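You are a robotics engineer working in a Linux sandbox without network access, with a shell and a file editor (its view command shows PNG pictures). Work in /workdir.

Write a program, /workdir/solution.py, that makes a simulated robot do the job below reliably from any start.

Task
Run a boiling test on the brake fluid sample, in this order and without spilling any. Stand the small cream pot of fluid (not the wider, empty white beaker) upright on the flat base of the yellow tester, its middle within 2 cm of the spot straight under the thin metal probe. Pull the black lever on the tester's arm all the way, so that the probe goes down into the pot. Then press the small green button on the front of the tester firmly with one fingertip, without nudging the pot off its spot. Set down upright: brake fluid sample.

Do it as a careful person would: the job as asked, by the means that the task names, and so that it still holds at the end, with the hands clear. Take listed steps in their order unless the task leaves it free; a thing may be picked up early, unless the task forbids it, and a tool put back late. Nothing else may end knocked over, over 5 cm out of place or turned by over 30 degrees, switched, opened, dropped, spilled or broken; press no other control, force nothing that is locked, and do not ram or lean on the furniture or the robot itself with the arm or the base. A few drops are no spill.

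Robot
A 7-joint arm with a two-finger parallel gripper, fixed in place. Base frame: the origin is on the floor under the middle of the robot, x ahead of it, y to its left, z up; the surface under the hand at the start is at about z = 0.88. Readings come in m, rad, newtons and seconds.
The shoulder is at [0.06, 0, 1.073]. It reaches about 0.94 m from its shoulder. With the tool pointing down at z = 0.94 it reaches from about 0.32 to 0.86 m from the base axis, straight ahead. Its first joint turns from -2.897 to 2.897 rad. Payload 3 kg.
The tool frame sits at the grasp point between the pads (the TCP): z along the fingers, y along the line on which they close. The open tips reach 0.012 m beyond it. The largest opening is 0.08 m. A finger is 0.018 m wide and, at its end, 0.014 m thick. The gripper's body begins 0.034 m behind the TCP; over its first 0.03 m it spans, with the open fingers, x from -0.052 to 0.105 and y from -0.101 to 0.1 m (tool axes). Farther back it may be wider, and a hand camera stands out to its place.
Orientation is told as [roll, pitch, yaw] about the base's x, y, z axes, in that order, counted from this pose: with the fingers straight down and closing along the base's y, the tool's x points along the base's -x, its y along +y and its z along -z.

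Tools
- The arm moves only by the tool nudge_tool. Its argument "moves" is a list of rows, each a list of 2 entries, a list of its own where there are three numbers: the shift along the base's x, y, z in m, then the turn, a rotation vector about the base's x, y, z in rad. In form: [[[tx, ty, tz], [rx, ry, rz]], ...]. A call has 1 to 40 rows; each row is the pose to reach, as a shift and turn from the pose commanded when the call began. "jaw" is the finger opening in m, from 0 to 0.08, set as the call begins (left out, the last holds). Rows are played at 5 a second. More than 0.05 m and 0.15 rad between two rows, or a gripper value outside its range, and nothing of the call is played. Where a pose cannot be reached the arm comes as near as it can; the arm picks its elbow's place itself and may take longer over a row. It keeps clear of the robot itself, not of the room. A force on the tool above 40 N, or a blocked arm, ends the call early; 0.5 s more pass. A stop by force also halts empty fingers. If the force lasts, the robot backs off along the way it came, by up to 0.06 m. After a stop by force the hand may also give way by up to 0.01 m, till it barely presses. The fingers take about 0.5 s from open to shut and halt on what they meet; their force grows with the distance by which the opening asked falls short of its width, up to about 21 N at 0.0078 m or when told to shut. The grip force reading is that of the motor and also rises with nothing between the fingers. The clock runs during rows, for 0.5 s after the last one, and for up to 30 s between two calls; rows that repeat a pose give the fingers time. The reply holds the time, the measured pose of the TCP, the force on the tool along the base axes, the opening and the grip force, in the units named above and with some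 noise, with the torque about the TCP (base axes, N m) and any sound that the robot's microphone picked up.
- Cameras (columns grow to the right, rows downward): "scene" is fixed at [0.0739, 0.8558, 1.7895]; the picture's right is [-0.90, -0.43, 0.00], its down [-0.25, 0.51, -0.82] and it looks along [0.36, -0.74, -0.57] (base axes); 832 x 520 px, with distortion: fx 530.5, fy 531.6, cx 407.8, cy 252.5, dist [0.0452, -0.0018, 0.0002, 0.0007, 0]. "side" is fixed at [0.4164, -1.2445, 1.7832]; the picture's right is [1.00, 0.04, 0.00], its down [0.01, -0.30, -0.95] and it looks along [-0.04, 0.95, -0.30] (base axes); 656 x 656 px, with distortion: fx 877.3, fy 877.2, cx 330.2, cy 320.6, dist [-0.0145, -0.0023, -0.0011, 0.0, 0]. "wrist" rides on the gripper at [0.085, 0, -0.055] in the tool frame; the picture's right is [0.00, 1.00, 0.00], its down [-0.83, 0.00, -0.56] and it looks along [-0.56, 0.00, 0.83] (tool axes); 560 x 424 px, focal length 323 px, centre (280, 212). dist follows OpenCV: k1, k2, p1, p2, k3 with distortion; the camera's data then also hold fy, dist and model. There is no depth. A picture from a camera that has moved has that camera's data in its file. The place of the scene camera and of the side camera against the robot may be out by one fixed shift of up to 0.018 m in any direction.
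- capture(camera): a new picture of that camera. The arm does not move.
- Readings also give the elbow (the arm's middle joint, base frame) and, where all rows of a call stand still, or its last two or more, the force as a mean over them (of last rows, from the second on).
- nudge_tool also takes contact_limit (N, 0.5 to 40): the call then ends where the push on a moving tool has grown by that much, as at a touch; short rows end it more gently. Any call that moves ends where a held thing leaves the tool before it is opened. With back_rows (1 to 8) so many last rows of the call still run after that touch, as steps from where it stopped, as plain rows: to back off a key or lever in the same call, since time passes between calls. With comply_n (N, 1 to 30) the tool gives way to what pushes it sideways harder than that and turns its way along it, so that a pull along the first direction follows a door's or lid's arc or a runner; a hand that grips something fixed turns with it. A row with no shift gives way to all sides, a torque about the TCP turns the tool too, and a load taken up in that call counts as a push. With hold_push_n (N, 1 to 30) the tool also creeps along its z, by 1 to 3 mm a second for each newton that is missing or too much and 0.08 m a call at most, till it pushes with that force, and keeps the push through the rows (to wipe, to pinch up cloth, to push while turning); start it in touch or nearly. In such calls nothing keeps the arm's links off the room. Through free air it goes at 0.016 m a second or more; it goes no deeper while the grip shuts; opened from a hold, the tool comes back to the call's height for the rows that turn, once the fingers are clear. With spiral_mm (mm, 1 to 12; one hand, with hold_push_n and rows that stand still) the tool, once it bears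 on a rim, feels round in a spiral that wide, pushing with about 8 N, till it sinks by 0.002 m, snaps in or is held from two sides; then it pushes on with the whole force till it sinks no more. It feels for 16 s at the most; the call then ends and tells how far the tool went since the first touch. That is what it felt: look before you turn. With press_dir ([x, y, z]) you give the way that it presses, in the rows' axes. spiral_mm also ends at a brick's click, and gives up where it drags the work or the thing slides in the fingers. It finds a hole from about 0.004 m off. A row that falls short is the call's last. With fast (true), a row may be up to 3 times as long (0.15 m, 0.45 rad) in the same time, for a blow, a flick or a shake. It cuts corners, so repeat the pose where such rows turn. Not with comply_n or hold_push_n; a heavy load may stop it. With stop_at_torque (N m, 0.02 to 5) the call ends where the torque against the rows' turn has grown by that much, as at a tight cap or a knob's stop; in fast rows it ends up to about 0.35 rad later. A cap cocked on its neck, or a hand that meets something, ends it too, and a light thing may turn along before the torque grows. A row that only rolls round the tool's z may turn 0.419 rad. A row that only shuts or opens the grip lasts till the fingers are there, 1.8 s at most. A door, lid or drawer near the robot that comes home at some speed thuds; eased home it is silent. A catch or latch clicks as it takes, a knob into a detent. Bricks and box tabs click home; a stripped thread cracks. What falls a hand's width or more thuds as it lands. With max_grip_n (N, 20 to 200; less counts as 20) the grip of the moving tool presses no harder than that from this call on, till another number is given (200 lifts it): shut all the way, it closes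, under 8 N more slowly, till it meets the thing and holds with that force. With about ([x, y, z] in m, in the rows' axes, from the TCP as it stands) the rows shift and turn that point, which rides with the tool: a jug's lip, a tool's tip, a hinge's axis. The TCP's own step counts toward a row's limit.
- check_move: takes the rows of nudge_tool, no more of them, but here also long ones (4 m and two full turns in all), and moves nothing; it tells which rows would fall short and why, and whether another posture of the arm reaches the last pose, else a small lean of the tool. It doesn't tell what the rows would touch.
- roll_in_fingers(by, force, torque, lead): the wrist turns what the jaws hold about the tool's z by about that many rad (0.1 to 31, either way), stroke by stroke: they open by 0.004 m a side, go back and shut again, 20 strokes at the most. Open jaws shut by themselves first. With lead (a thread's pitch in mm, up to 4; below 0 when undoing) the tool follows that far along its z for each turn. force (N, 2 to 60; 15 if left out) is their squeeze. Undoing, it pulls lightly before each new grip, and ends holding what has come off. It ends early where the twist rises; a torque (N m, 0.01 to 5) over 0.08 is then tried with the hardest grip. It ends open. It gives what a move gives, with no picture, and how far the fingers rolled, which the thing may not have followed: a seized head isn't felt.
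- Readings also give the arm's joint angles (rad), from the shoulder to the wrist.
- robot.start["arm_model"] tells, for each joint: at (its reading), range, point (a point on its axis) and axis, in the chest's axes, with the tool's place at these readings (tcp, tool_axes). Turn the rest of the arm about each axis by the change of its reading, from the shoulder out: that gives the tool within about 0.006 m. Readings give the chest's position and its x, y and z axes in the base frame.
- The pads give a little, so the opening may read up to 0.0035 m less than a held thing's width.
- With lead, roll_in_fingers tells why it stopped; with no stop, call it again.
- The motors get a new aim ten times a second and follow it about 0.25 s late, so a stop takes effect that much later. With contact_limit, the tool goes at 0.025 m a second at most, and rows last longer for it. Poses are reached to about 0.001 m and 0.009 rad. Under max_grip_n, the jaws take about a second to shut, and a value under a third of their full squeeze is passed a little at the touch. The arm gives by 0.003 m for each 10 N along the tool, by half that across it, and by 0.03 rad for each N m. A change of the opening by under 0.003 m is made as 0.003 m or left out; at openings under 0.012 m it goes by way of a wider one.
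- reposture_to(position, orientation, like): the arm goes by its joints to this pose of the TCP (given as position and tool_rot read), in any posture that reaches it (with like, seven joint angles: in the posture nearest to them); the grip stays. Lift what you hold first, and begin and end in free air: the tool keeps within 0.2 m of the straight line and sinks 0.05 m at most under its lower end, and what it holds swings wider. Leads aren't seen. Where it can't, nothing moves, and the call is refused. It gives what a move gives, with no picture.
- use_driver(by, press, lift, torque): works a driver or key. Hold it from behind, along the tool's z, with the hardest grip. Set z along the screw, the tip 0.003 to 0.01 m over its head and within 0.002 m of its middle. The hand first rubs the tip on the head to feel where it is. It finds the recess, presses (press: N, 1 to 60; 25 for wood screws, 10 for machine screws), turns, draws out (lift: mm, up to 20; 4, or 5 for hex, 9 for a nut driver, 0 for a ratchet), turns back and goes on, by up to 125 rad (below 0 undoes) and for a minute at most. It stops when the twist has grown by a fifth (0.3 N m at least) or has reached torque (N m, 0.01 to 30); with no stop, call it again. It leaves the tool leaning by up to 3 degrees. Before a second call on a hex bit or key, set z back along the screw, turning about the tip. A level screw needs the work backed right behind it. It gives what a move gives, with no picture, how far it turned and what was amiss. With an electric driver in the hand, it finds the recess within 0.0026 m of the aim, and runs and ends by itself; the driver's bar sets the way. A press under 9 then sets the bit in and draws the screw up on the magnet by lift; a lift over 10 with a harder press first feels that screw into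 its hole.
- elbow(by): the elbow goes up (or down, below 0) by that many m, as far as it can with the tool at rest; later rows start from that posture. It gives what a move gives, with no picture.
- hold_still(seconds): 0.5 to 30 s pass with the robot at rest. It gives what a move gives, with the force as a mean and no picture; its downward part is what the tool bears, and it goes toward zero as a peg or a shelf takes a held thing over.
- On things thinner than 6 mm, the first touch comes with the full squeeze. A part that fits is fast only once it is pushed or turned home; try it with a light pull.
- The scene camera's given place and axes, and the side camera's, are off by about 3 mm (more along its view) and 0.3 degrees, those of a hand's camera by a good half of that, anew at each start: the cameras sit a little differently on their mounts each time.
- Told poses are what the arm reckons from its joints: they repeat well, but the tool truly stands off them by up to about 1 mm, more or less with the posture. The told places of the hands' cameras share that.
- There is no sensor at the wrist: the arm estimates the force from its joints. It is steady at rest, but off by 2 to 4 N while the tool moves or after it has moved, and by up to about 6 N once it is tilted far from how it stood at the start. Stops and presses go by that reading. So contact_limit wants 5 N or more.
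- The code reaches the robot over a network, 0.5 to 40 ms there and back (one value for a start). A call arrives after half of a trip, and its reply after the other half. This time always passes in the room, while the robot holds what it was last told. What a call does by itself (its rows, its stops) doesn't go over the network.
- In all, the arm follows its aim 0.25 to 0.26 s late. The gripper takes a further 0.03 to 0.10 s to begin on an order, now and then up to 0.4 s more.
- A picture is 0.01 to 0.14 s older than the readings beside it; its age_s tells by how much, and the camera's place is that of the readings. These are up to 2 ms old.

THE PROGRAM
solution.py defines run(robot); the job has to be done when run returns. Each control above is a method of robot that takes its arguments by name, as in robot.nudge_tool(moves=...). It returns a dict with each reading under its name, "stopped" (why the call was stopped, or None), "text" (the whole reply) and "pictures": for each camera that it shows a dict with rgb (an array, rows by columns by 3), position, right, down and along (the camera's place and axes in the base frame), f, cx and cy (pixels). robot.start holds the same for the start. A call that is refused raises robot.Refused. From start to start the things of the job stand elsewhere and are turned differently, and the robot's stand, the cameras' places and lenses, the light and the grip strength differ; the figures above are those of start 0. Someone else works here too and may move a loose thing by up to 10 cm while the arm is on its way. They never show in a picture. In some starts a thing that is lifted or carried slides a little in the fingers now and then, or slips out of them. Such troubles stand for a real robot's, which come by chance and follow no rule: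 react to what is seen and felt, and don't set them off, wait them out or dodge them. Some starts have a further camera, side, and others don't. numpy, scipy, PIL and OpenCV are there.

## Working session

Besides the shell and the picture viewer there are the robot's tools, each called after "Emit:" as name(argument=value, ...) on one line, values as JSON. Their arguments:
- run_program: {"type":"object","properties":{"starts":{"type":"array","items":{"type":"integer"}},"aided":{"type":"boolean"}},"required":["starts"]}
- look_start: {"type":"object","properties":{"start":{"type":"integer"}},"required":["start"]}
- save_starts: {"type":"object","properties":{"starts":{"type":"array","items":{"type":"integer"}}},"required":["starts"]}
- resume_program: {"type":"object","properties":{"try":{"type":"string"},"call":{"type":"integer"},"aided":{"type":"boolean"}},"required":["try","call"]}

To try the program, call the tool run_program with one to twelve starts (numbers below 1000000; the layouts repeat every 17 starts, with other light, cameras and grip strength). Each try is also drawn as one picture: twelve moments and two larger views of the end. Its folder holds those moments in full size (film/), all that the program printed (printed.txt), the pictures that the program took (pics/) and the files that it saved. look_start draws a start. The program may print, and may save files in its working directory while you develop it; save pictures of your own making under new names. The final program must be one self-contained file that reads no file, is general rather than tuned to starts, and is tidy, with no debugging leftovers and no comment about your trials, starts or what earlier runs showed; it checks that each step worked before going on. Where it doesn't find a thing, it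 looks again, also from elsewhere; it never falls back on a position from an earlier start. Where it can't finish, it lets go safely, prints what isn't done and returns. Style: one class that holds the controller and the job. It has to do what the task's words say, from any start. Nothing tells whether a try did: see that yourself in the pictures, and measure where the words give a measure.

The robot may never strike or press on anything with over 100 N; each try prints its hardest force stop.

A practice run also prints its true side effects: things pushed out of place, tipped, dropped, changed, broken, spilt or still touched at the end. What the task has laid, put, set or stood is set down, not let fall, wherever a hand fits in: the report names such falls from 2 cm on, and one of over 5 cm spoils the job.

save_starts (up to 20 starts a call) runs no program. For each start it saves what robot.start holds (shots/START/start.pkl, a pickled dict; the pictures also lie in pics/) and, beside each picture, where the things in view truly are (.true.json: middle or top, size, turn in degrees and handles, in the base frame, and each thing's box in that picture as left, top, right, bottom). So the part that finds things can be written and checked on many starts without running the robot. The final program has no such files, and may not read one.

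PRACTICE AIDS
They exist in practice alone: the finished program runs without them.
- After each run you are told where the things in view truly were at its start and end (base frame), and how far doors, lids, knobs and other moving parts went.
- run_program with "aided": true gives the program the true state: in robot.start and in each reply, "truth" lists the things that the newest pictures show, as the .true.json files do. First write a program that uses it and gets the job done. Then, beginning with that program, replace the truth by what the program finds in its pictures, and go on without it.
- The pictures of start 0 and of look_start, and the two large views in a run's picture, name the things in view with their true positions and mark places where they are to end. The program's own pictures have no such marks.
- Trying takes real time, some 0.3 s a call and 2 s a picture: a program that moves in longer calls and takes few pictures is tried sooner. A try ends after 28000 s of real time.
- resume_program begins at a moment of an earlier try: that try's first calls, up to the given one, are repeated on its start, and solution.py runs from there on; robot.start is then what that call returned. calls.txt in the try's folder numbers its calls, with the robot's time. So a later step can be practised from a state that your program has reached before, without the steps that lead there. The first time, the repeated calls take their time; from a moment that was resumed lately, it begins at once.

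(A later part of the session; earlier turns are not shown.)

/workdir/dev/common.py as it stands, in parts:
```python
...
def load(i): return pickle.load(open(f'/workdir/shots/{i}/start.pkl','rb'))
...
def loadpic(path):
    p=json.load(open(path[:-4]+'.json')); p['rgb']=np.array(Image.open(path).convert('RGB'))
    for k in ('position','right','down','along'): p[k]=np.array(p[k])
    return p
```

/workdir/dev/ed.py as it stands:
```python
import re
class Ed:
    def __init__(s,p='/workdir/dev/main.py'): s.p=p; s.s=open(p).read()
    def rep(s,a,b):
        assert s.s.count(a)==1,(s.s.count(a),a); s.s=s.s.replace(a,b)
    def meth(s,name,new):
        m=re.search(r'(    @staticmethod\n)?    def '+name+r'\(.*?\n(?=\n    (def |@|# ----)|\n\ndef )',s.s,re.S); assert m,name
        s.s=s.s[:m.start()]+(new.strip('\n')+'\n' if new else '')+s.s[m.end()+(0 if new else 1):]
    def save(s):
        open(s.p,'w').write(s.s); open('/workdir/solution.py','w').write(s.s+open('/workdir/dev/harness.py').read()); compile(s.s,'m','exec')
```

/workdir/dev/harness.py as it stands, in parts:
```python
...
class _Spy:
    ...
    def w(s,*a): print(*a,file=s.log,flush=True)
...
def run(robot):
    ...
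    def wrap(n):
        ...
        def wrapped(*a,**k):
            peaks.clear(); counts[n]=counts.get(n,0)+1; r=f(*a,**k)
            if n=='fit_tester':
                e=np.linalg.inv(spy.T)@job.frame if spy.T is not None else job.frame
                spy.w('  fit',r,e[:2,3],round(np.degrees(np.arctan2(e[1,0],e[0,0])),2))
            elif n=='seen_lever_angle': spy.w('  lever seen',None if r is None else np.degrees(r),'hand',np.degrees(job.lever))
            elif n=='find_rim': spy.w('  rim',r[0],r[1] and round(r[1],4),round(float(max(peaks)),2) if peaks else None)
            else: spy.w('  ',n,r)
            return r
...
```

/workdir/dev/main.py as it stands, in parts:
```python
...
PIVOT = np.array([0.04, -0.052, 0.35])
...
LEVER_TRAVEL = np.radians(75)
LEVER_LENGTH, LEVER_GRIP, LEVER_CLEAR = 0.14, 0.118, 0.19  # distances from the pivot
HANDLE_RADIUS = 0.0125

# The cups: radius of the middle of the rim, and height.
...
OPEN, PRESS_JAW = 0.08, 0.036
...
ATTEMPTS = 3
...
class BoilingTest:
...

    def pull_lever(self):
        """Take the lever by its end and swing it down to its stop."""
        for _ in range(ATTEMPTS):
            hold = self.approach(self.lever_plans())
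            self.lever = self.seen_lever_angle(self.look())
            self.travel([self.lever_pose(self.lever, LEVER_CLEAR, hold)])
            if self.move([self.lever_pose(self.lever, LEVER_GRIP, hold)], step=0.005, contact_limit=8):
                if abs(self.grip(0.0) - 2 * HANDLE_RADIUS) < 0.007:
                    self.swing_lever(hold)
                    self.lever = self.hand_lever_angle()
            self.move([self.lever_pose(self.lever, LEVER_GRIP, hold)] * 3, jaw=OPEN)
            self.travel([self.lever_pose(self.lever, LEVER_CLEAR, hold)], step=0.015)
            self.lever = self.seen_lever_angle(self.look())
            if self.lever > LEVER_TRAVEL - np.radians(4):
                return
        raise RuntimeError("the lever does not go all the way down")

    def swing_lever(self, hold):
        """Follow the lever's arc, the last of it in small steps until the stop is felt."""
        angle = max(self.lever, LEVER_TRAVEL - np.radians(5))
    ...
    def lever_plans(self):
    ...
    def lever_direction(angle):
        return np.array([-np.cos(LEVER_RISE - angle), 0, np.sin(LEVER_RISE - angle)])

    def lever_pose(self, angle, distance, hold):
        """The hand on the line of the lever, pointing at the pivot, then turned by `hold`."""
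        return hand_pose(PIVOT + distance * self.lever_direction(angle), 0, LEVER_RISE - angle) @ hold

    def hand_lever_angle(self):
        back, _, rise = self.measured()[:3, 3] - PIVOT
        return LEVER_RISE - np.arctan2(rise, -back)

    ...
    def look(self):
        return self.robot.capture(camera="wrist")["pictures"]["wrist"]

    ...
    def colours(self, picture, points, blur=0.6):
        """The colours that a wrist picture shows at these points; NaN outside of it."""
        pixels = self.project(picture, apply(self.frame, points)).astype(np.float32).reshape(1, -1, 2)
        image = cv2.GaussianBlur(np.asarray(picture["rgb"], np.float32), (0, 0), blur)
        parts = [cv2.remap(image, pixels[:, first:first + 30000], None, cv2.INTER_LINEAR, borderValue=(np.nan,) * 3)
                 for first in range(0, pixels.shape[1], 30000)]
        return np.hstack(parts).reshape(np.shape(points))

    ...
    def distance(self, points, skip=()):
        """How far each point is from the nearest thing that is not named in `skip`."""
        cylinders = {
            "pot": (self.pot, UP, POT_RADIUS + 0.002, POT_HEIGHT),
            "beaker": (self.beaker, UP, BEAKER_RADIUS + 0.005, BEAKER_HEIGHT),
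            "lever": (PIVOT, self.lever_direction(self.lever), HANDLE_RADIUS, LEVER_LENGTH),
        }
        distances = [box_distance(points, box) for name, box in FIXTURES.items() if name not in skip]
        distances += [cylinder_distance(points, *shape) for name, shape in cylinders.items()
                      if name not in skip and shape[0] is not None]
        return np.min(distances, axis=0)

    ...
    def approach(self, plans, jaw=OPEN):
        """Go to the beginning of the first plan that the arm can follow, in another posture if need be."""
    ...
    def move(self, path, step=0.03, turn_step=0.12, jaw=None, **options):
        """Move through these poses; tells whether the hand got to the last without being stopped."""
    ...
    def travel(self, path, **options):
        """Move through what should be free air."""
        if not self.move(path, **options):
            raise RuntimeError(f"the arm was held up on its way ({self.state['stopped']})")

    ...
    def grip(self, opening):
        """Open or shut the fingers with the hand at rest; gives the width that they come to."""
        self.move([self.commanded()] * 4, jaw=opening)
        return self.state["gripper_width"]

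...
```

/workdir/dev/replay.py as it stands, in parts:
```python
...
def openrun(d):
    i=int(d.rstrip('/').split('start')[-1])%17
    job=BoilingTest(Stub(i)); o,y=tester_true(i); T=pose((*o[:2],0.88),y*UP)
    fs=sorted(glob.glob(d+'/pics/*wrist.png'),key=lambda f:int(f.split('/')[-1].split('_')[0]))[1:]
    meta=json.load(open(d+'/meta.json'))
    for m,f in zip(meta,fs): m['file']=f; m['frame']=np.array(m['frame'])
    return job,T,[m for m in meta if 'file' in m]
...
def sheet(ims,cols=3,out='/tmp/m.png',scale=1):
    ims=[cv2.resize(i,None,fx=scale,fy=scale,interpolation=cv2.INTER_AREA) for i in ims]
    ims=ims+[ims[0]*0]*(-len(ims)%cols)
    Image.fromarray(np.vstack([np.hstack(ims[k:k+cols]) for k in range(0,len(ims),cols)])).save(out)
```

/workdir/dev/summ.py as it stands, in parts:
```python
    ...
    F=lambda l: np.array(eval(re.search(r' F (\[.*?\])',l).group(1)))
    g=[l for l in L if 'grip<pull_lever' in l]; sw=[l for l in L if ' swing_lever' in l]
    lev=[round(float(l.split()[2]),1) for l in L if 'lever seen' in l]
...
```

```bash
cd /workdir && cat > /tmp/e.py <<'E'
import sys; sys.path.insert(0,'/workdir/dev')
from ed import Ed
e=Ed()
e.rep("HANDLE_RADIUS = 0.0125\n","HANDLE_RADIUS = 0.011\nHANDLE_SEEN = 0.68  # least edge score of the handle\n")
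e.meth('pull_lever','''
    def pull_lever(self):
        """Take the lever by its end, swing it down to its stop and see that it stays there."""
        for _ in range(ATTEMPTS):
            hold = self.approach(self.lever_plans())
            self.track_lever()
            self.travel([self.lever_pose(self.lever, LEVER_CLEAR, hold)])
            pulled = 0.0
            if self.move([self.lever_pose(self.lever, LEVER_GRIP, hold)], step=0.005, contact_limit=8):
                if abs(self.grip(0.0) - 2 * HANDLE_RADIUS) < 0.005:
                    self.swing_lever(hold)
                    self.lever = pulled = self.hand_lever_angle()
                self.move([self.lever_pose(self.lever, LEVER_GRIP, hold)] * 3, jaw=OPEN)
            self.travel([self.lever_pose(self.lever, LEVER_CLEAR, hold)], step=0.015)
            self.track_lever()
            if pulled > LEVER_TRAVEL - np.radians(3) and self.lever > pulled - np.radians(6):
                return
        raise RuntimeError("the lever does not go all the way down")
''')
e.meth('seen_lever_angle','''
    def track_lever(self):
        """Correct the lever's angle, if a dark bar with an edge on either side shows clearly in its plane."""
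        def score(angle):
            line = PIVOT + np.linspace(0.07, 0.135, 14)[:, None] * self.lever_direction(angle)
            across = HANDLE_RADIUS * np.array([-1.25, -0.75, 0, 0.75, 1.25])
            rgb = self.colours(picture, line[:, None] + across[:, None] * self.lever_direction(angle + np.pi / 2))
            edges = np.tanh(2 * np.abs(np.diff(np.log(rgb + 20), axis=1)).max(-1))
            return np.nansum(np.minimum(edges[:, 0], edges[:, -1]) * (rgb[:, 2].max(-1) < 130)) / len(line)

        picture = self.look()
        best = max(np.radians(np.arange(-3, 80, 0.5)), key=score)
        if score(best) > HANDLE_SEEN:
            self.lever = best
''')
e.rep('"lever": (PIVOT, self.lever_direction(self.lever), HANDLE_RADIUS, LEVER_LENGTH)','"lever": (PIVOT, self.lever_direction(self.lever), HANDLE_RADIUS + 0.002, LEVER_LENGTH)')
h=open('/workdir/dev/harness.py').read()
h=h.replace("elif n=='seen_lever_angle': spy.w('  lever seen',None if r is None else np.degrees(r),'hand',np.degrees(job.lever))","elif n=='track_lever': spy.w('  lever seen',np.degrees(job.lever))").replace("'seen_lever_angle'","'track_lever'")
open('/workdir/dev/harness.py','w').write(h)
e.save()
E
python /tmp/e.py; cat > /tmp/b.py <<'E'
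import glob,json,numpy as np
for d in sorted(glob.glob('/workdir/runs/0*')):
    try: meta=json.load(open(d+'/meta.json'))
    except: continue
    first={}
    for k,m in enumerate(meta):
        if 'carry_pot' in m['who'] or 'track' in m['who']: first.pop('brake fluid sample pot',None); skip=True
        for n,t in m['truth'].items():
            if 'tester' in n or (n=='brake fluid sample pot' and k>6): continue
            p=np.array(t.get('centre') or t.get('top'))
            if n in first and np.linalg.norm(p-first[n])>0.004 and p[2]<0.93: print(d[-12:],k,m['who'],n,first[n],p)
            first[n]=p
E
python /tmp/b.py
```

```text
/010_start18 6 look<view_from<survey brake fluid sample pot [ 0.666 -0.452  0.908] [ 0.647 -0.435  0.908]
```

Emit:
run_program(starts=[29,46,32,33,34,35,36,37,38,39,40,41], aided=true)

```text
start 29: the program ran to its end; ended at 138 s after 73 calls; force stops 0; side effects: none; picture: runs/012_start29/film.png
truly, at the start (base frame, m): brake fluid sample pot middle [0.534, 0.35, 0.908], turned -75.0 degrees; brake fluid tester seat top [0.5, 0.58, 0.97], turned 0.0 degrees; brake fluid tester probe lever middle [0.552, 0.591, 1.288], turned to 0.0 degrees (shut 0.0, open 75.0); brake fluid tester start button middle [0.585, 0.45, 0.935], slid to -0.0 (shut 0.0, open 0.004); sealed antifreeze bottle middle [0.121, 0.736, 1.585], turned 1.0 degrees; contact spray can middle [0.0, 0.742, 1.602], turned -14.0 degrees
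truly, at the end (base frame, m): brake fluid sample pot middle [0.501, 0.58, 0.997], turned -70.0 degrees; brake fluid tester seat top [0.5, 0.58, 0.97], turned 0.0 degrees; brake fluid tester probe lever middle [0.552, 0.557, 1.217], turned to 74.5 degrees (shut 0.0, open 75.0); brake fluid tester start button middle [0.585, 0.45, 0.935], slid to -0.0 (shut 0.0, open 0.004); brake fluid tester probe middle [0.5, 0.58, 1.076], slid to 0.1212 (shut 0.0, open 0.122); sample beaker middle [0.252, 0.37, 0.91], turned 90.0 degrees
truly, parts that move: brake fluid tester probe lever turns from 0 (shut) to 75 (open) degrees: 0 at the start, 0 to 74.5 on the way, 74.5 at the end; brake fluid tester start button slides from 0 (shut) to 4 (open) mm: -0 at the start, -0 to 3.2 on the way, -0 at the end; brake fluid tester probe slides from 0 (shut) to 122 (open) mm: 0 at the start, 0 to 121.2 on the way, 121.2 at the end
Done: the pot stands under the lowered probe and the test has run.
{'survey': 3, 'pick_pot': 2, 'carry_pot': 2}

start 46: the program ran to its end; ended at 110 s after 61 calls; force stops 0; side effects: none; picture: runs/012_start46/film.png
truly, at the start (base frame, m): brake fluid sample pot middle [0.534, 0.35, 0.908], turned -75.0 degrees; brake fluid tester seat top [0.5, 0.58, 0.97], turned 0.0 degrees; brake fluid tester probe lever middle [0.552, 0.591, 1.288], turned to 0.0 degrees (shut 0.0, open 75.0); brake fluid tester start button middle [0.585, 0.45, 0.935], slid to -0.0 (shut 0.0, open 0.004)
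truly, at the end (base frame, m): brake fluid sample pot middle [0.499, 0.583, 0.997], turned -74.0 degrees; brake fluid tester seat top [0.5, 0.58, 0.97], turned 0.0 degrees; brake fluid tester probe lever middle [0.552, 0.557, 1.217], turned to 74.5 degrees (shut 0.0, open 75.0); brake fluid tester start button middle [0.585, 0.45, 0.935], slid to -0.0 (shut 0.0, open 0.004); brake fluid tester probe middle [0.5, 0.58, 1.076], slid to 0.1213 (shut 0.0, open 0.122); sample beaker middle [0.252, 0.37, 0.91], turned 90.0 degrees
truly, parts that move: brake fluid tester probe lever turns from 0 (shut) to 75 (open) degrees: 0 at the start, 0 to 74.6 on the way, 74.5 at the end; brake fluid tester start button slides from 0 (shut) to 4 (open) mm: -0 at the start, -0 to 3.7 on the way, -0 at the end; brake fluid tester probe slides from 0 (shut) to 122 (open) mm: 0 at the start, 0 to 121.3 on the way, 121.3 at the end
Done: the pot stands under the lowered probe and the test has run.
{'survey': 2, 'pick_pot': 1, 'carry_pot': 1}

start 32: the program ran to its end; ended at 110 s after 61 calls; force stops 0; side effects: none; picture: runs/012_start32/film.png
truly, at the start (base frame, m): brake fluid sample pot middle [0.366, 0.53, 0.908], turned 54.0 degrees; brake fluid tester seat top [0.58, 0.35, 0.97], turned -90.0 degrees; brake fluid tester probe lever middle [0.591, 0.298, 1.288], turned to 0.0 degrees (shut 0.0, open 75.0); brake fluid tester start button middle [0.45, 0.265, 0.935], slid to -0.0 (shut 0.0, open 0.004)
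truly, at the end (base frame, m): brake fluid sample pot middle [0.58, 0.35, 0.997], turned 46.0 degrees; brake fluid tester seat top [0.58, 0.35, 0.97], turned -90.0 degrees; brake fluid tester probe lever middle [0.557, 0.298, 1.217], turned to 74.5 degrees (shut 0.0, open 75.0); brake fluid tester start button middle [0.45, 0.265, 0.935], slid to -0.0 (shut 0.0, open 0.004); brake fluid tester probe middle [0.58, 0.35, 1.076], slid to 0.1213 (shut 0.0, open 0.122); sample beaker middle [0.37, 0.671, 0.91], turned 0.0 degrees
truly, parts that move: brake fluid tester probe lever turns from 0 (shut) to 75 (open) degrees: 0 at the start, 0 to 74.6 on the way, 74.5 at the end; brake fluid tester start button slides from 0 (shut) to 4 (open) mm: -0 at the start, -0 to 4 on the way, -0 at the end; brake fluid tester probe slides from 0 (shut) to 122 (open) mm: 0 at the start, 0 to 121.3 on the way, 121.3 at the end
Done: the pot stands under the lowered probe and the test has run.
{'survey': 2, 'pick_pot': 1, 'carry_pot': 1}

start 33: the program ran to its end; ended at 109 s after 61 calls; force stops 0; side effects: none; picture: runs/012_start33/film.png
truly, at the start (base frame, m): brake fluid sample pot middle [0.273, 0.599, 0.908], turned -117.0 degrees; brake fluid tester seat top [0.53, 0.55, 0.97], turned -90.0 degrees; brake fluid tester probe lever middle [0.541, 0.498, 1.288], turned to 0.0 degrees (shut 0.0, open 75.0); brake fluid tester start button middle [0.4, 0.465, 0.935], slid to -0.0 (shut 0.0, open 0.004)
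truly, at the end (base frame, m): brake fluid sample pot middle [0.531, 0.549, 0.997], turned -116.0 degrees; brake fluid tester seat top [0.53, 0.55, 0.97], turned -90.0 degrees; brake fluid tester probe lever middle [0.507, 0.498, 1.217], turned to 74.5 degrees (shut 0.0, open 75.0); brake fluid tester start button middle [0.4, 0.465, 0.935], slid to -0.0 (shut 0.0, open 0.004); brake fluid tester probe middle [0.53, 0.55, 1.076], slid to 0.1213 (shut 0.0, open 0.122); sample beaker middle [0.32, 0.84, 0.91], turned 0.0 degrees
truly, parts that move: brake fluid tester probe lever turns from 0 (shut) to 75 (open) degrees: 0 at the start, 0 to 74.5 on the way, 74.5 at the end; brake fluid tester start button slides from 0 (shut) to 4 (open) mm: -0 at the start, -0 to 4 on the way, -0 at the end; brake fluid tester probe slides from 0 (shut) to 122 (open) mm: 0 at the start, 0 to 121.3 on the way, 121.3 at the end
Done: the pot stands under the lowered probe and the test has run.
{'survey': 2, 'pick_pot': 1, 'carry_pot': 1}

start 34: the program ran to its end; ended at 110 s after 61 calls; force stops 0; side effects: none; picture: runs/012_start34/film.png
truly, at the start (base frame, m): brake fluid sample pot middle [0.37, 0.343, 0.908], turned 70.0 degrees; brake fluid tester seat top [0.58, 0.35, 0.97], turned -90.0 degrees; brake fluid tester probe lever middle [0.591, 0.298, 1.288], turned to 0.0 degrees (shut 0.0, open 75.0); brake fluid tester start button middle [0.45, 0.265, 0.935], slid to -0.0 (shut 0.0, open 0.004)
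truly, at the end (base frame, m): brake fluid sample pot middle [0.581, 0.35, 0.997], turned 69.0 degrees; brake fluid tester seat top [0.58, 0.35, 0.97], turned -90.0 degrees; brake fluid tester probe lever middle [0.557, 0.298, 1.217], turned to 74.5 degrees (shut 0.0, open 75.0); brake fluid tester start button middle [0.45, 0.265, 0.935], slid to -0.0 (shut 0.0, open 0.004); brake fluid tester probe middle [0.58, 0.35, 1.076], slid to 0.1212 (shut 0.0, open 0.122); sample beaker middle [0.37, 0.65, 0.91], turned 0.0 degrees
truly, parts that move: brake fluid tester probe lever turns from 0 (shut) to 75 (open) degrees: 0 at the start, 0 to 74.5 on the way, 74.5 at the end; brake fluid tester start button slides from 0 (shut) to 4 (open) mm: -0 at the start, -0 to 3.9 on the way, -0 at the end; brake fluid tester probe slides from 0 (shut) to 122 (open) mm: 0 at the start, 0 to 121.2 on the way, 121.2 at the end
Done: the pot stands under the lowered probe and the test has run.
{'survey': 2, 'pick_pot': 1, 'carry_pot': 1}

start 35: the program ran to its end; ended at 139 s after 78 calls; force stops 0; side effects: none; picture: runs/012_start35/film.png
truly, at the start (base frame, m): brake fluid sample pot middle [0.666, -0.452, 0.908], turned -58.0 degrees; brake fluid tester seat top [0.45, -0.63, 0.97], turned 180.0 degrees; brake fluid tester probe lever middle [0.398, -0.641, 1.288], turned to 0.0 degrees (shut 0.0, open 75.0); brake fluid tester start button middle [0.365, -0.5, 0.935], slid to -0.0 (shut 0.0, open 0.004)
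truly, at the end (base frame, m): brake fluid sample pot middle [0.448, -0.63, 0.997], turned -59.0 degrees; brake fluid tester seat top [0.45, -0.63, 0.97], turned 180.0 degrees; brake fluid tester probe lever middle [0.398, -0.607, 1.217], turned to 74.5 degrees (shut 0.0, open 75.0); brake fluid tester start button middle [0.365, -0.5, 0.935], slid to -0.0 (shut 0.0, open 0.004); brake fluid tester probe middle [0.45, -0.63, 1.076], slid to 0.1213 (shut 0.0, open 0.122); sample beaker middle [0.83, -0.42, 0.91], turned -90.0 degrees
truly, parts that move: brake fluid tester probe lever turns from 0 (shut) to 75 (open) degrees: 0 at the start, 0 to 74.6 on the way, 74.5 at the end; brake fluid tester start button slides from 0 (shut) to 4 (open) mm: -0 at the start, -0 to 3.9 on the way, -0 at the end; brake fluid tester probe slides from 0 (shut) to 122 (open) mm: 0 at the start, 0 to 121.3 on the way, 121.3 at the end
Done: the pot stands under the lowered probe and the test has run.
{'survey': 2, 'pick_pot': 2, 'carry_pot': 2}

start 36: the program ran to its end; ended at 107 s after 61 calls; force stops 0; side effects: none; picture: runs/012_start36/film.png
truly, at the start (base frame, m): brake fluid sample pot middle [0.439, 0.454, 0.908], turned -11.0 degrees; brake fluid tester seat top [0.63, 0.45, 0.97], turned -90.0 degrees; brake fluid tester probe lever middle [0.641, 0.398, 1.288], turned to 0.0 degrees (shut 0.0, open 75.0); brake fluid tester start button middle [0.5, 0.365, 0.935], slid to -0.0 (shut 0.0, open 0.004)
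truly, at the end (base frame, m): brake fluid sample pot middle [0.63, 0.45, 0.997], turned -11.0 degrees; brake fluid tester seat top [0.63, 0.45, 0.97], turned -90.0 degrees; brake fluid tester probe lever middle [0.607, 0.398, 1.217], turned to 74.5 degrees (shut 0.0, open 75.0); brake fluid tester start button middle [0.5, 0.365, 0.935], slid to -0.0 (shut 0.0, open 0.004); brake fluid tester probe middle [0.63, 0.45, 1.076], slid to 0.1212 (shut 0.0, open 0.122); sample beaker middle [0.42, 0.761, 0.91], turned 0.0 degrees
truly, parts that move: brake fluid tester probe lever turns from 0 (shut) to 75 (open) degrees: 0 at the start, 0 to 74.5 on the way, 74.5 at the end; brake fluid tester start button slides from 0 (shut) to 4 (open) mm: -0 at the start, -0 to 3.3 on the way, -0 at the end; brake fluid tester probe slides from 0 (shut) to 122 (open) mm: 0 at the start, 0 to 121.2 on the way, 121.2 at the end
Done: the pot stands under the lowered probe and the test has run.
{'survey': 2, 'pick_pot': 1, 'carry_pot': 1}

start 37: the program ran to its end; ended at 112 s after 61 calls; force stops 0; side effects: none; picture: runs/012_start37/film.png
truly, at the start (base frame, m): brake fluid sample pot middle [0.38, 0.517, 0.908], turned 27.0 degrees; brake fluid tester seat top [0.63, 0.35, 0.97], turned -90.0 degrees; brake fluid tester probe lever middle [0.641, 0.298, 1.288], turned to 0.0 degrees (shut 0.0, open 75.0); brake fluid tester start button middle [0.5, 0.265, 0.935], slid to -0.0 (shut 0.0, open 0.004)
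truly, at the end (base frame, m): brake fluid sample pot middle [0.63, 0.351, 0.997], turned 27.0 degrees; brake fluid tester seat top [0.63, 0.35, 0.97], turned -90.0 degrees; brake fluid tester probe lever middle [0.607, 0.298, 1.217], turned to 74.5 degrees (shut 0.0, open 75.0); brake fluid tester start button middle [0.5, 0.265, 0.935], slid to -0.0 (shut 0.0, open 0.004); brake fluid tester probe middle [0.63, 0.35, 1.076], slid to 0.1213 (shut 0.0, open 0.122); sample beaker middle [0.42, 0.632, 0.91], turned 0.0 degrees
truly, parts that move: brake fluid tester probe lever turns from 0 (shut) to 75 (open) degrees: 0 at the start, 0 to 74.5 on the way, 74.5 at the end; brake fluid tester start button slides from 0 (shut) to 4 (open) mm: -0 at the start, -0 to 4 on the way, -0 at the end; brake fluid tester probe slides from 0 (shut) to 122 (open) mm: 0 at the start, 0 to 121.3 on the way, 121.3 at the end
Done: the pot stands under the lowered probe and the test has run.
{'survey': 2, 'pick_pot': 1, 'carry_pot': 1}

start 38: the program ran to its end; ended at 111 s after 62 calls; force stops 0; side effects: none; picture: runs/012_start38/film.png
truly, at the start (base frame, m): brake fluid sample pot middle [0.479, 0.528, 0.908], turned 76.0 degrees; brake fluid tester seat top [0.63, 0.35, 0.97], turned -90.0 degrees; brake fluid tester probe lever middle [0.641, 0.298, 1.288], turned to 0.0 degrees (shut 0.0, open 75.0); brake fluid tester start button middle [0.5, 0.265, 0.935], slid to -0.0 (shut 0.0, open 0.004)
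truly, at the end (base frame, m): brake fluid sample pot middle [0.63, 0.352, 0.997], turned 69.0 degrees; brake fluid tester seat top [0.63, 0.35, 0.97], turned -90.0 degrees; brake fluid tester probe lever middle [0.607, 0.298, 1.217], turned to 74.5 degrees (shut 0.0, open 75.0); brake fluid tester start button middle [0.5, 0.265, 0.935], slid to -0.0 (shut 0.0, open 0.004); brake fluid tester probe middle [0.63, 0.35, 1.076], slid to 0.1213 (shut 0.0, open 0.122); sample beaker middle [0.451, 0.7, 0.91], turned 0.0 degrees
truly, parts that move: brake fluid tester probe lever turns from 0 (shut) to 75 (open) degrees: 0 at the start, 0 to 74.6 on the way, 74.5 at the end; brake fluid tester start button slides from 0 (shut) to 4 (open) mm: -0 at the start, -0 to 4 on the way, -0 at the end; brake fluid tester probe slides from 0 (shut) to 122 (open) mm: 0 at the start, 0 to 121.3 on the way, 121.3 at the end
Done: the pot stands under the lowered probe and the test has run.
{'survey': 2, 'pick_pot': 1, 'carry_pot': 1}

start 39: the program ran to its end; ended at 109 s after 60 calls; force stops 0; side effects: none; picture: runs/012_start39/film.png
truly, at the start (base frame, m): brake fluid sample pot middle [0.56, 0.007, 0.908], turned 8.0 degrees; brake fluid tester seat top [0.728, -0.163, 0.97], turned -135.0 degrees; brake fluid tester probe lever middle [0.699, -0.207, 1.288], turned to 0.0 degrees (shut 0.0, open 75.0); brake fluid tester start button middle [0.576, -0.131, 0.935], slid to -0.0 (shut 0.0, open 0.004)
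truly, at the end (base frame, m): brake fluid sample pot middle [0.73, -0.165, 0.997], turned 7.0 degrees; brake fluid tester seat top [0.728, -0.163, 0.97], turned -135.0 degrees; brake fluid tester probe lever middle [0.675, -0.183, 1.217], turned to 74.5 degrees (shut 0.0, open 75.0); brake fluid tester start button middle [0.576, -0.131, 0.935], slid to -0.0 (shut 0.0, open 0.004); brake fluid tester probe middle [0.728, -0.163, 1.076], slid to 0.1213 (shut 0.0, open 0.122); sample beaker middle [0.716, 0.122, 0.91], turned -45.0 degrees
truly, parts that move: brake fluid tester probe lever turns from 0 (shut) to 75 (open) degrees: 0 at the start, 0 to 74.6 on the way, 74.5 at the end; brake fluid tester start button slides from 0 (shut) to 4 (open) mm: -0 at the start, -0 to 3.8 on the way, -0 at the end; brake fluid tester probe slides from 0 (shut) to 122 (open) mm: 0 at the start, 0 to 121.3 on the way, 121.3 at the end
Done: the pot stands under the lowered probe and the test has run.
{'survey': 2, 'pick_pot': 1, 'carry_pot': 1}

start 40: the program ran to its end; ended at 120 s after 67 calls; force stops 0; side effects: none; picture: runs/012_start40/film.png
truly, at the start (base frame, m): brake fluid sample pot middle [0.406, 0.606, 0.908], turned 117.0 degrees; brake fluid tester seat top [0.58, 0.4, 0.97], turned -90.0 degrees; brake fluid tester probe lever middle [0.591, 0.348, 1.288], turned to 0.0 degrees (shut 0.0, open 75.0); brake fluid tester start button middle [0.45, 0.315, 0.935], slid to -0.0 (shut 0.0, open 0.004)
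truly, at the end (base frame, m): brake fluid sample pot middle [0.58, 0.401, 0.997], turned 117.0 degrees; brake fluid tester seat top [0.58, 0.4, 0.97], turned -90.0 degrees; brake fluid tester probe lever middle [0.557, 0.348, 1.217], turned to 74.5 degrees (shut 0.0, open 75.0); brake fluid tester start button middle [0.45, 0.315, 0.935], slid to -0.0 (shut 0.0, open 0.004); brake fluid tester probe middle [0.58, 0.4, 1.076], slid to 0.1212 (shut 0.0, open 0.122)
truly, parts that move: brake fluid tester probe lever turns from 0 (shut) to 75 (open) degrees: 0 at the start, 0 to 74.5 on the way, 74.5 at the end; brake fluid tester start button slides from 0 (shut) to 4 (open) mm: -0 at the start, -0 to 3.8 on the way, -0 at the end; brake fluid tester probe slides from 0 (shut) to 122 (open) mm: 0 at the start, 0 to 121.2 on the way, 121.2 at the end
Done: the pot stands under the lowered probe and the test has run.
{'survey': 2, 'pick_pot': 1, 'carry_pot': 1}

start 41: the program ran to its end; ended at 108 s after 60 calls; force stops 0; side effects: none; picture: runs/012_start41/film.png
truly, at the start (base frame, m): brake fluid sample pot middle [0.373, -0.477, 0.908], turned 68.0 degrees; brake fluid tester seat top [0.35, -0.63, 0.97], turned 180.0 degrees; brake fluid tester probe lever middle [0.298, -0.641, 1.288], turned to 0.0 degrees (shut 0.0, open 75.0); brake fluid tester start button middle [0.265, -0.5, 0.935], slid to -0.0 (shut 0.0, open 0.004)
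truly, at the end (base frame, m): brake fluid sample pot middle [0.351, -0.63, 0.997], turned 68.0 degrees; brake fluid tester seat top [0.35, -0.63, 0.97], turned 180.0 degrees; brake fluid tester probe lever middle [0.298, -0.607, 1.217], turned to 74.5 degrees (shut 0.0, open 75.0); brake fluid tester start button middle [0.265, -0.5, 0.935], slid to -0.0 (shut 0.0, open 0.004); brake fluid tester probe middle [0.35, -0.63, 1.076], slid to 0.1213 (shut 0.0, open 0.122); sample beaker middle [0.579, -0.42, 0.91], turned -90.0 degrees
truly, parts that move: brake fluid tester probe lever turns from 0 (shut) to 75 (open) degrees: 0 at the start, 0 to 74.6 on the way, 74.5 at the end; brake fluid tester start button slides from 0 (shut) to 4 (open) mm: -0 at the start, -0 to 4 on the way, -0 at the end; brake fluid tester probe slides from 0 (shut) to 122 (open) mm: 0 at the start, 0 to 121.3 on the way, 121.3 at the end
Done: the pot stands under the lowered probe and the test has run.
{'survey': 2, 'pick_pot': 1, 'carry_pot': 1}
```

```bash
cd /workdir && python dev/summ.py 012; python /tmp/b.py
```

```text
29 fit 2 [ 0.0001 -0.0001] -0.05 rim+ 0.83 rim- None gripF [6] w ['0.022'] swingF [10, 17] 9 lev [2.0, 75.5]  ['carry_pot:the held thing left the tool'] heard ['click'] 
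32 fit 2 [0.001  0.0008] 0.1 rim+ 0.81 rim- None gripF [5] w ['0.0219'] swingF [11, 22] 9 lev [0.0, 74.0]   heard ['click'] 
33 fit 2 [0.0029 0.    ] -0.31 rim+ 0.81 rim- None gripF [9] w ['0.022'] swingF [8, 19] 9 lev [-0.5, 73.0]   heard ['click'] 
34 fit 2 [0.0002 0.0007] -0.02 rim+ 0.87 rim- None gripF [9] w ['0.0221'] swingF [5, 14] 9 lev [-1.0, 74.0]   heard ['click'] 
35 fit 2 [-0.0015 -0.0016] -0.32 rim+ 0.83 rim- None gripF [5] w ['0.022'] swingF [7, 17] 9 lev [-1.0, 75.0]   heard ['click'] 
36 fit 2 [-0.0009  0.0008] 0.34 rim+ 0.87 rim- None gripF [5] w ['0.022'] swingF [5, 14] 9 lev [-0.5, 74.5]   heard ['click'] 
37 fit 2 [-0.0004  0.001 ] 0.1 rim+ 0.88 rim- None gripF [10] w ['0.0221'] swingF [4, 8] 9 lev [-1.5, 74.0]   heard ['click'] 
38 fit 2 [0.0031 0.0029] 0.44 rim+ 0.67 rim- None gripF [2] w ['0.0218'] swingF [9, 20] 10 lev [1.0, 73.0]   heard ['click'] 
39 fit 2 [0.0045 0.0009] -0.06 rim+ 0.91 rim- None gripF [4] w ['0.0222'] swingF [13, 20] 8 lev [1.5, 73.0]   heard ['click'] 
40 fit 2 [-0.0039  0.0008] -0.1 rim+ 0.85 rim- 0.34 gripF [9] w ['0.0224'] swingF [6, 14] 9 lev [-3.0, 75.0]   heard ['click'] 
41 fit 2 [0.0025 0.0025] 0.3 rim+ 0.91 rim- None gripF [12] w ['0.022'] swingF [5, 13] 8 lev [-0.5, 72.5]   heard ['click'] 
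46 fit 2 [0.003 0.001] -0.14 rim+ 0.89 rim- None gripF [4] w ['0.0218'] swingF [6, 16] 9 lev [2.5, 75.0]   heard ['click'] 
/010_start18 6 look<view_from<survey brake fluid sample pot [ 0.666 -0.452  0.908] [ 0.647 -0.435  0.908]
/012_start29 6 look<view_from<survey brake fluid sample pot [0.534 0.35  0.908] [0.542 0.331 0.908]
```

```bash
cd /workdir && cat > dev/slide.py <<'E'
import sys,glob,re,numpy as np
for d in sorted(glob.glob('/workdir/runs/%s_start*'%sys.argv[1])):
    L=open(d+'/log.txt').read().split('\n'); out=[]; flag=False
    for l in L:
        if re.search(r'nudge (grip<pick_pot|carry_pot|travel<carry_pot|lower<set|grip<set)',l) and ' pot [' in l:
            p=np.array(eval(re.search(r' p (\[.*?\])',l).group(1))); m=re.search(r' pot (\[.*?\]) (\d+)',l); q=np.array(eval(m.group(1))); w=float(re.search(r' w (\S+)',l).group(1))
            v=(round(np.linalg.norm((q-p)[:2])*1000),round((q-p)[2]*1000),int(m.group(2)))
            if 'grip<pick' in l: ref=v; out.append('|')
            if w<0.02: out.append('lost'); continue
            if abs(v[0]-ref[0])>2 or abs(v[1]-ref[1])>1 or v[2]>2: flag=True
            out.append('%d,%d,%d'%v)
    if flag: print(d.split('/')[-1],*out)
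E
python dev/slide.py '0??'; grep -v capture runs/012_start35/log.txt | sed -E 's/nudge //; s/ F \[[^]]*\]//' | cut -c1-200 | sed '/pull_lever/,$d' | sed -n '9,50p'
```

```text
   survey None
25.9 travel<approach<seat_pot 15 {'jaw': 0.08} p [-0.2004, 0.2168, 0.1235] w 0.08 q [-1.18, 0.74, 0.9, 1.57, -1.38, 1.16, -1.38] pot [-0.178, 0.216, 0.028] 0
  rim [-0.1795  0.2162  0.055 ] 0.0252 1.0
30.5 pick_pot<seat_pot 18 {'contact_limit': 6} p [-0.1821, 0.216, 0.044] w 0.08 q [-1.14, 0.86, 0.81, 1.54, -1.49, 1.09, -1.31] pot [-0.178, 0.216, 0.028] 0
  rim [-0.1783  0.2157  0.055 ] 0.0254 0.91
32.9 grip<pick_pot<seat_pot 4 {'jaw': 0.0} p [-0.182, 0.2158, 0.044] w 0.0496 q [-1.14, 0.86, 0.81, 1.54, -1.49, 1.09, -1.31] pot [-0.178, 0.216, 0.028] 0
   pick_pot True
35.4 carry_pot<seat_pot 10 {} p [-0.1997, 0.2163, 0.1594] w 0.0496 q [-1.2, 0.7, 0.94, 1.55, -1.35, 1.2, -1.43] pot [-0.196, 0.217, 0.143] 0
  rim [-0.196   0.2166  0.1704] 0.025 0.87
41.7 carry_pot<seat_pot 25 {} p [-0.1151, -0.0612, 0.1596] w 0.0496 q [-1.99, 0.12, 1.03, 2.22, -1.14, 0.51, -1.63] pot [-0.111, -0.061, 0.143] 0
  rim [-0.11   -0.0604  0.1693] 0.0255 0.9
43.8 carry_pot<seat_pot 4 {} p [-0.0751, -0.0609, 0.1464] w 0.0496 q [-1.95, 0.3, 0.98, 2.1, -1.29, 0.6, -1.61] pot [-0.071, -0.061, 0.13] 0
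  rim [-0.0731 -0.0596  0.1565] 0.0265 0.88
45.3 travel<carry_pot<seat_pot 1 {} p [-0.0741, -0.061, 0.1425] w 0.0496 q [-1.94, 0.32, 0.97, 2.09, -1.3, 0.6, -1.59] pot [-0.07, -0.061, 0.126] 0
   carry_pot True
48.4 lower<set_pot_down<seat_pot 24 {'contact_limit': 5} p [-0.0742, -0.0611, 0.134] w 0.0496 q [-1.92, 0.33, 0.96, 2.09, -1.33, 0.6, -1.57] pot [-0.07, -0.061, 0.118] 0 stopped in row 13: the force o
49.9 grip<set_pot_down<seat_pot 4 {'jaw': 0.08} p [-0.0742, -0.061, 0.134] w 0.0795 q [-1.92, 0.33, 0.96, 2.09, -1.33, 0.6, -1.57] pot [-0.07, -0.061, 0.118] 0
51.8 travel<set_pot_down<seat_pot 7 {} p [-0.1361, -0.0618, 0.189] w 0.0795 q [-2.02, -0.07, 1.05, 2.29, -0.85, 0.44, -1.82] pot [-0.07, -0.061, 0.118] 0
  rim [-0.0688 -0.0602  0.145 ] 0.0254 1.0
55.2 travel<approach<seat_pot 7 {'jaw': 0.08} p [-0.093, -0.0614, 0.173] w 0.0795 q [-2.01, 0.2, 1.12, 2.24, -2.05, 0.8, -0.87] pot [-0.07, -0.061, 0.118] 0
  rim [-0.0705 -0.0605  0.145 ] 0.0254 1.0
58.2 pick_pot<seat_pot 10 {'contact_limit': 6} p [-0.0752, -0.0611, 0.1329] w 0.0795 q [-1.94, 0.37, 1.06, 2.21, -2.17, 0.92, -0.86] pot [-0.07, -0.061, 0.118] 0
  rim [-0.07  -0.06   0.145] 0.0251 1.0
60.6 grip<pick_pot<seat_pot 4 {'jaw': 0.0} p [-0.0751, -0.0614, 0.1329] w 0.049 q [-1.94, 0.37, 1.06, 2.21, -2.17, 0.92, -0.86] pot [-0.07, -0.061, 0.118] 0
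   pick_pot True
61.8 carry_pot<seat_pot 3 {} p [-0.0936, -0.0614, 0.1582] w 0.049 q [-1.98, 0.24, 1.1, 2.24, -2.08, 0.84, -0.85] pot [-0.089, -0.061, 0.143] 0
  rim [-0.0888 -0.0611  0.1703] 0.0255 1.0
64.4 carry_pot<seat_pot 7 {} p [-0.0443, -0.0006, 0.1561] w 0.049 q [-1.79, 0.52, 1.02, 2.0, -2.11, 0.99, -1.02] pot [-0.039, -0.0, 0.141] 0
  rim [-0.0402  0.0005  0.1695] 0.0251 1.0
66.4 carry_pot<seat_pot 4 {} p [-0.0039, -0.0011, 0.1435] w 0.049 q [-1.75, 0.64, 0.96, 1.88, -2.17, 0.98, -1.06] pot [0.001, -0.001, 0.128] 0
  rim [-0.0001  0.0005  0.1569] 0.0249 1.0
67.9 travel<carry_pot<seat_pot 1 {} p [-0.0039, -0.0015, 0.1446] w 0.049 q [-1.75, 0.64, 0.96, 1.88, -2.17, 0.98, -1.06] pot [0.001, -0.001, 0.129] 0
   carry_pot True
71.6 lower<set_pot_down<seat_pot 25 {'contact_limit': 5} p [-0.0045, -0.0017, 0.1331] w 0.049 q [-1.74, 0.65, 0.95, 1.89, -2.19, 0.99, -1.04] pot [0.0, -0.002, 0.118] 0 stopped in row 16: the force on
73.1 grip<set_pot_down<seat_pot 4 {'jaw': 0.08} p [-0.0044, -0.0018, 0.1332] w 0.08 q [-1.74, 0.65, 0.95, 1.89, -2.19, 0.99, -1.04] pot [0.0, -0.002, 0.118] 0
75.0 travel<set_pot_down<seat_pot 7 {} p [-0.0724, -0.0016, 0.179] w 0.08 q [-1.83, 0.4, 1.07, 2.07, -2.02, 0.96, -1.01] pot [0.0, -0.002, 0.118] 0
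  rim [ 0.0004 -0.0007  0.145 ] 0.0251 1.0Traceback (most recent call last):
  File "/workdir/dev/slide.py", line 3, in <module>
    L=open(d+'/log.txt').read().split('\n'); out=[]; flag=False
      ~~~~^^^^^^^^^^^^^^
FileNotFoundError: [Errno 2] No such file or directory: '/workdir/runs/002_start8/log.txt'
```

```bash
cd /workdir && python dev/slide.py '009'; python dev/slide.py '01?'; for s in 010_start14 011_start31 011_start23 012_start38 011_start27; do echo $s; grep -B1 -E "^  rim \[.* 0\.[67][0-9]?$" runs/$s/log.txt | cut -c1-100; done
```

```text
009_start9 | 3,-16,0 7,-17,2 7,-16,1 6,-16,1 6,-16,1 7,-16,1 6,-16,0
011_start21 | 6,-15,0 7,-19,1 8,-19,1 8,-18,1 7,-18,1 8,-18,1 8,-19,0
011_start23 | 4,-15,0 4,-38,1 6,-38,3 5,-38,3 5,-38,3 6,-38,3 7,-39,0
012_start29 | 6,-15,0 lost | 3,-15,0 3,-17,0 4,-16,1 5,-16,1 5,-16,1 5,-16,1 5,-16,0
012_start36 | 6,-15,0 6,-15,0 5,-16,0 6,-16,0 6,-16,0 5,-16,0 5,-21,0
012_start38 | 2,-15,0 4,-38,0 4,-38,0 4,-38,0 5,-38,0 4,-38,0 4,-38,0
010_start14
  capture 6 look<track_held_pot<carry_pot
  rim [-0.1735  0.066   0.1704] 0.0262 0.63
--
  capture 7 look<track_held_pot<carry_pot
  rim [-0.1096 -0.0604  0.1698] 0.0249 0.69
--
  capture 8 look<track_held_pot<carry_pot
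  rim [-0.0691 -0.0601  0.1565] 0.0254 0.69
011_start31
  capture 6 look<track_held_pot<carry_pot
  rim [-0.1722  0.0679  0.1694] 0.0251 0.64
--
  capture 7 look<track_held_pot<carry_pot
  rim [-0.1096 -0.06    0.1698] 0.0245 0.69
--
  capture 8 look<track_held_pot<carry_pot
  rim [-0.0692 -0.0595  0.1577] 0.0245 0.69
011_start23
  capture 10 look<track_held_pot<carry_pot
  rim [-0.0002 -0.0002  0.1568] 0.0262 0.66
012_start38
  capture 8 look<track_held_pot<carry_pot
  rim [-0.0392  0.      0.1699] 0.0245 0.79
--
  capture 9 look<track_held_pot<carry_pot
  rim [-0.0008 -0.0011  0.1567] 0.0242 0.67
011_start27
  capture 8 look<track_held_pot<carry_pot
  rim [-0.1127 -0.0589  0.1699] 0.0269 0.7
--
  capture 9 look<track_held_pot<carry_pot
  rim [-0.0735 -0.0612  0.1567] 0.027 0.71
```

```bash
cd /workdir && for s in 011_start23 012_start38 012_start36; do echo == $s; grep -v capture runs/$s/log.txt | sed -E 's/ q \[[^]]*\]//; s/nudge //' | cut -c1-190 | sed -n '/grip<pick_pot/,/travel<set_pot/p'; done; cat > /tmp/a.py <<'E'
import sys; sys.path.insert(0,'/workdir/dev')
from replay import *
ims=[]
for d,ks in [('011_start23',(6,7,9)),('012_start38',(6,)),('010_start14',(6,)),('011_start27',(8,))]:
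    job,T,meta=openrun('/workdir/runs/'+d)
    for k in ks: ims.append(loadpic(meta[k]['file'])['rgb'])
sheet(ims)
E
python /tmp/a.py
```

```text
== 011_start23
31.7 grip<pick_pot<seat_pot 4 {'jaw': 0.0} p [-0.1782, 0.2051, 0.0429] F [0.6, 3.6, 0.8] w 0.0478 pot [-0.174, 0.205, 0.028] 0
   pick_pot True
34.2 carry_pot<seat_pot 10 {} p [-0.1952, 0.208, 0.158] F [-0.6, 2.2, 1.2] w 0.0469 pot [-0.191, 0.208, 0.12] 1
  rim [-0.203   0.2066  0.1701] 0.0233 0.83
40.1 carry_pot<seat_pot 22 {} p [-0.0417, 0.0011, 0.1678] F [-1.2, 2.3, 0.0] w 0.0469 pot [-0.036, 0.001, 0.13] 3
  rim [-0.0413  0.0005  0.1703] 0.0217 0.82
42.4 carry_pot<seat_pot 4 {} p [-0.0053, 0.0005, 0.1726] F [-0.8, 2.7, 1.0] w 0.0469 pot [0.0, 0.0, 0.135] 3
  rim [-0.0002 -0.0002  0.1568] 0.0262 0.66
44.0 travel<carry_pot<seat_pot 1 {} p [-0.0052, 0.0007, 0.1717] F [-0.9, 2.4, 1.2] w 0.0469 pot [0.0, 0.0, 0.134] 3
   carry_pot True
48.4 lower<set_pot_down<seat_pot 25 {'contact_limit': 5} p [-0.0049, 0.0008, 0.1566] F [-0.1, 1.7, 1.8] w 0.0469 pot [0.001, 0.0, 0.119] 3 stopped in row 19: the force on the tool changed by
49.9 grip<set_pot_down<seat_pot 4 {'jaw': 0.08} p [-0.0049, 0.0008, 0.1567] F [0.1, 1.8, 1.1] w 0.0798 pot [0.002, 0.0, 0.118] 0
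51.8 travel<set_pot_down<seat_pot 7 {} p [-0.0742, 0.0012, 0.2026] F [-0.1, 1.8, 0.3] w 0.0798 pot [0.002, 0.0, 0.118] 0
== 012_start38
28.5 grip<pick_pot<seat_pot 4 {'jaw': 0.0} p [-0.1527, 0.1798, 0.0429] F [1.6, 0.1, 1.8] w 0.0488 pot [-0.151, 0.18, 0.028] 0
   pick_pot True
31.0 carry_pot<seat_pot 10 {} p [-0.1714, 0.1814, 0.1572] F [1.9, -0.1, 0.3] w 0.0468 pot [-0.167, 0.181, 0.119] 0
  rim [-0.1727  0.1811  0.1693] 0.0187 0.82
36.3 carry_pot<seat_pot 19 {} p [-0.0444, 0.0011, 0.1842] F [1.5, 0.3, 0.5] w 0.0468 pot [-0.04, 0.001, 0.146] 0
  rim [-0.0392  0.      0.1699] 0.0245 0.79
38.1 carry_pot<seat_pot 4 {} p [-0.005, 0.0005, 0.1704] F [0.8, 0.7, 2.6] w 0.0468 pot [-0.001, 0.001, 0.132] 0
  rim [-0.0008 -0.0011  0.1567] 0.0242 0.67
39.5 travel<carry_pot<seat_pot 1 {} p [-0.0045, 0.0016, 0.1714] F [1.6, 0.7, 2.2] w 0.0468 pot [0.0, 0.002, 0.133] 0
   carry_pot True
44.1 lower<set_pot_down<seat_pot 25 {'contact_limit': 5} p [-0.0044, 0.0016, 0.1562] F [1.2, 2.0, 3.0] w 0.0468 pot [0.0, 0.002, 0.118] 0 stopped in row 20: the force on the tool changed by 
45.6 grip<set_pot_down<seat_pot 4 {'jaw': 0.08} p [-0.0043, 0.0016, 0.1562] F [1.4, 1.9, 2.4] w 0.08 pot [0.0, 0.002, 0.118] 0
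47.5 travel<set_pot_down<seat_pot 7 {} p [-0.0736, 0.001, 0.2025] F [1.4, -0.5, -0.6] w 0.08 pot [0.0, 0.002, 0.118] 0
== 012_start36
27.6 grip<pick_pot<seat_pot 4 {'jaw': 0.0} p [-0.1965, 0.0041, 0.0433] F [-0.7, -3.2, -0.1] w 0.0496 pot [-0.191, 0.004, 0.028] 0
   pick_pot True
30.2 carry_pot<seat_pot 10 {} p [-0.2155, 0.0045, 0.1583] F [1.4, -2.0, -0.2] w 0.0496 pot [-0.21, 0.004, 0.143] 0
  rim [-0.2102  0.0051  0.17  ] 0.0251 1.0
34.5 carry_pot<seat_pot 15 {} p [-0.0451, -0.0002, 0.1588] F [-2.6, -1.6, -1.5] w 0.0496 pot [-0.04, 0.0, 0.143] 0
  rim [-0.04   -0.0006  0.17  ] 0.0255 1.0
36.6 carry_pot<seat_pot 4 {} p [-0.0046, 0.0004, 0.1449] F [0.0, -2.2, -2.2] w 0.0496 pot [0.001, 0.0, 0.129] 0
  rim [ 0.0008 -0.0002  0.157 ] 0.0251 1.0
38.2 travel<carry_pot<seat_pot 1 {} p [-0.005, 0.0005, 0.1456] F [-0.9, 0.3, -2.7] w 0.0496 pot [0.001, 0.0, 0.13] 0
   carry_pot True
40.5 lower<set_pot_down<seat_pot 25 {'contact_limit': 5} p [-0.0053, 0.0005, 0.1385] F [0.2, -2.6, 1.8] w 0.0496 pot [0.0, 0.0, 0.123] 0 stopped in row 9: the force on the tool changed by as
42.0 grip<set_pot_down<seat_pot 4 {'jaw': 0.08} p [-0.0053, 0.0005, 0.139] F [-1.1, -4.0, 1.7] w 0.0797 pot [0.0, 0.0, 0.118] 0
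43.9 travel<set_pot_down<seat_pot 7 {} p [-0.0746, -0.0005, 0.1858] F [1.6, 0.6, -1.7] w 0.0797 pot [0.0, 0.0, 0.118] 0
```

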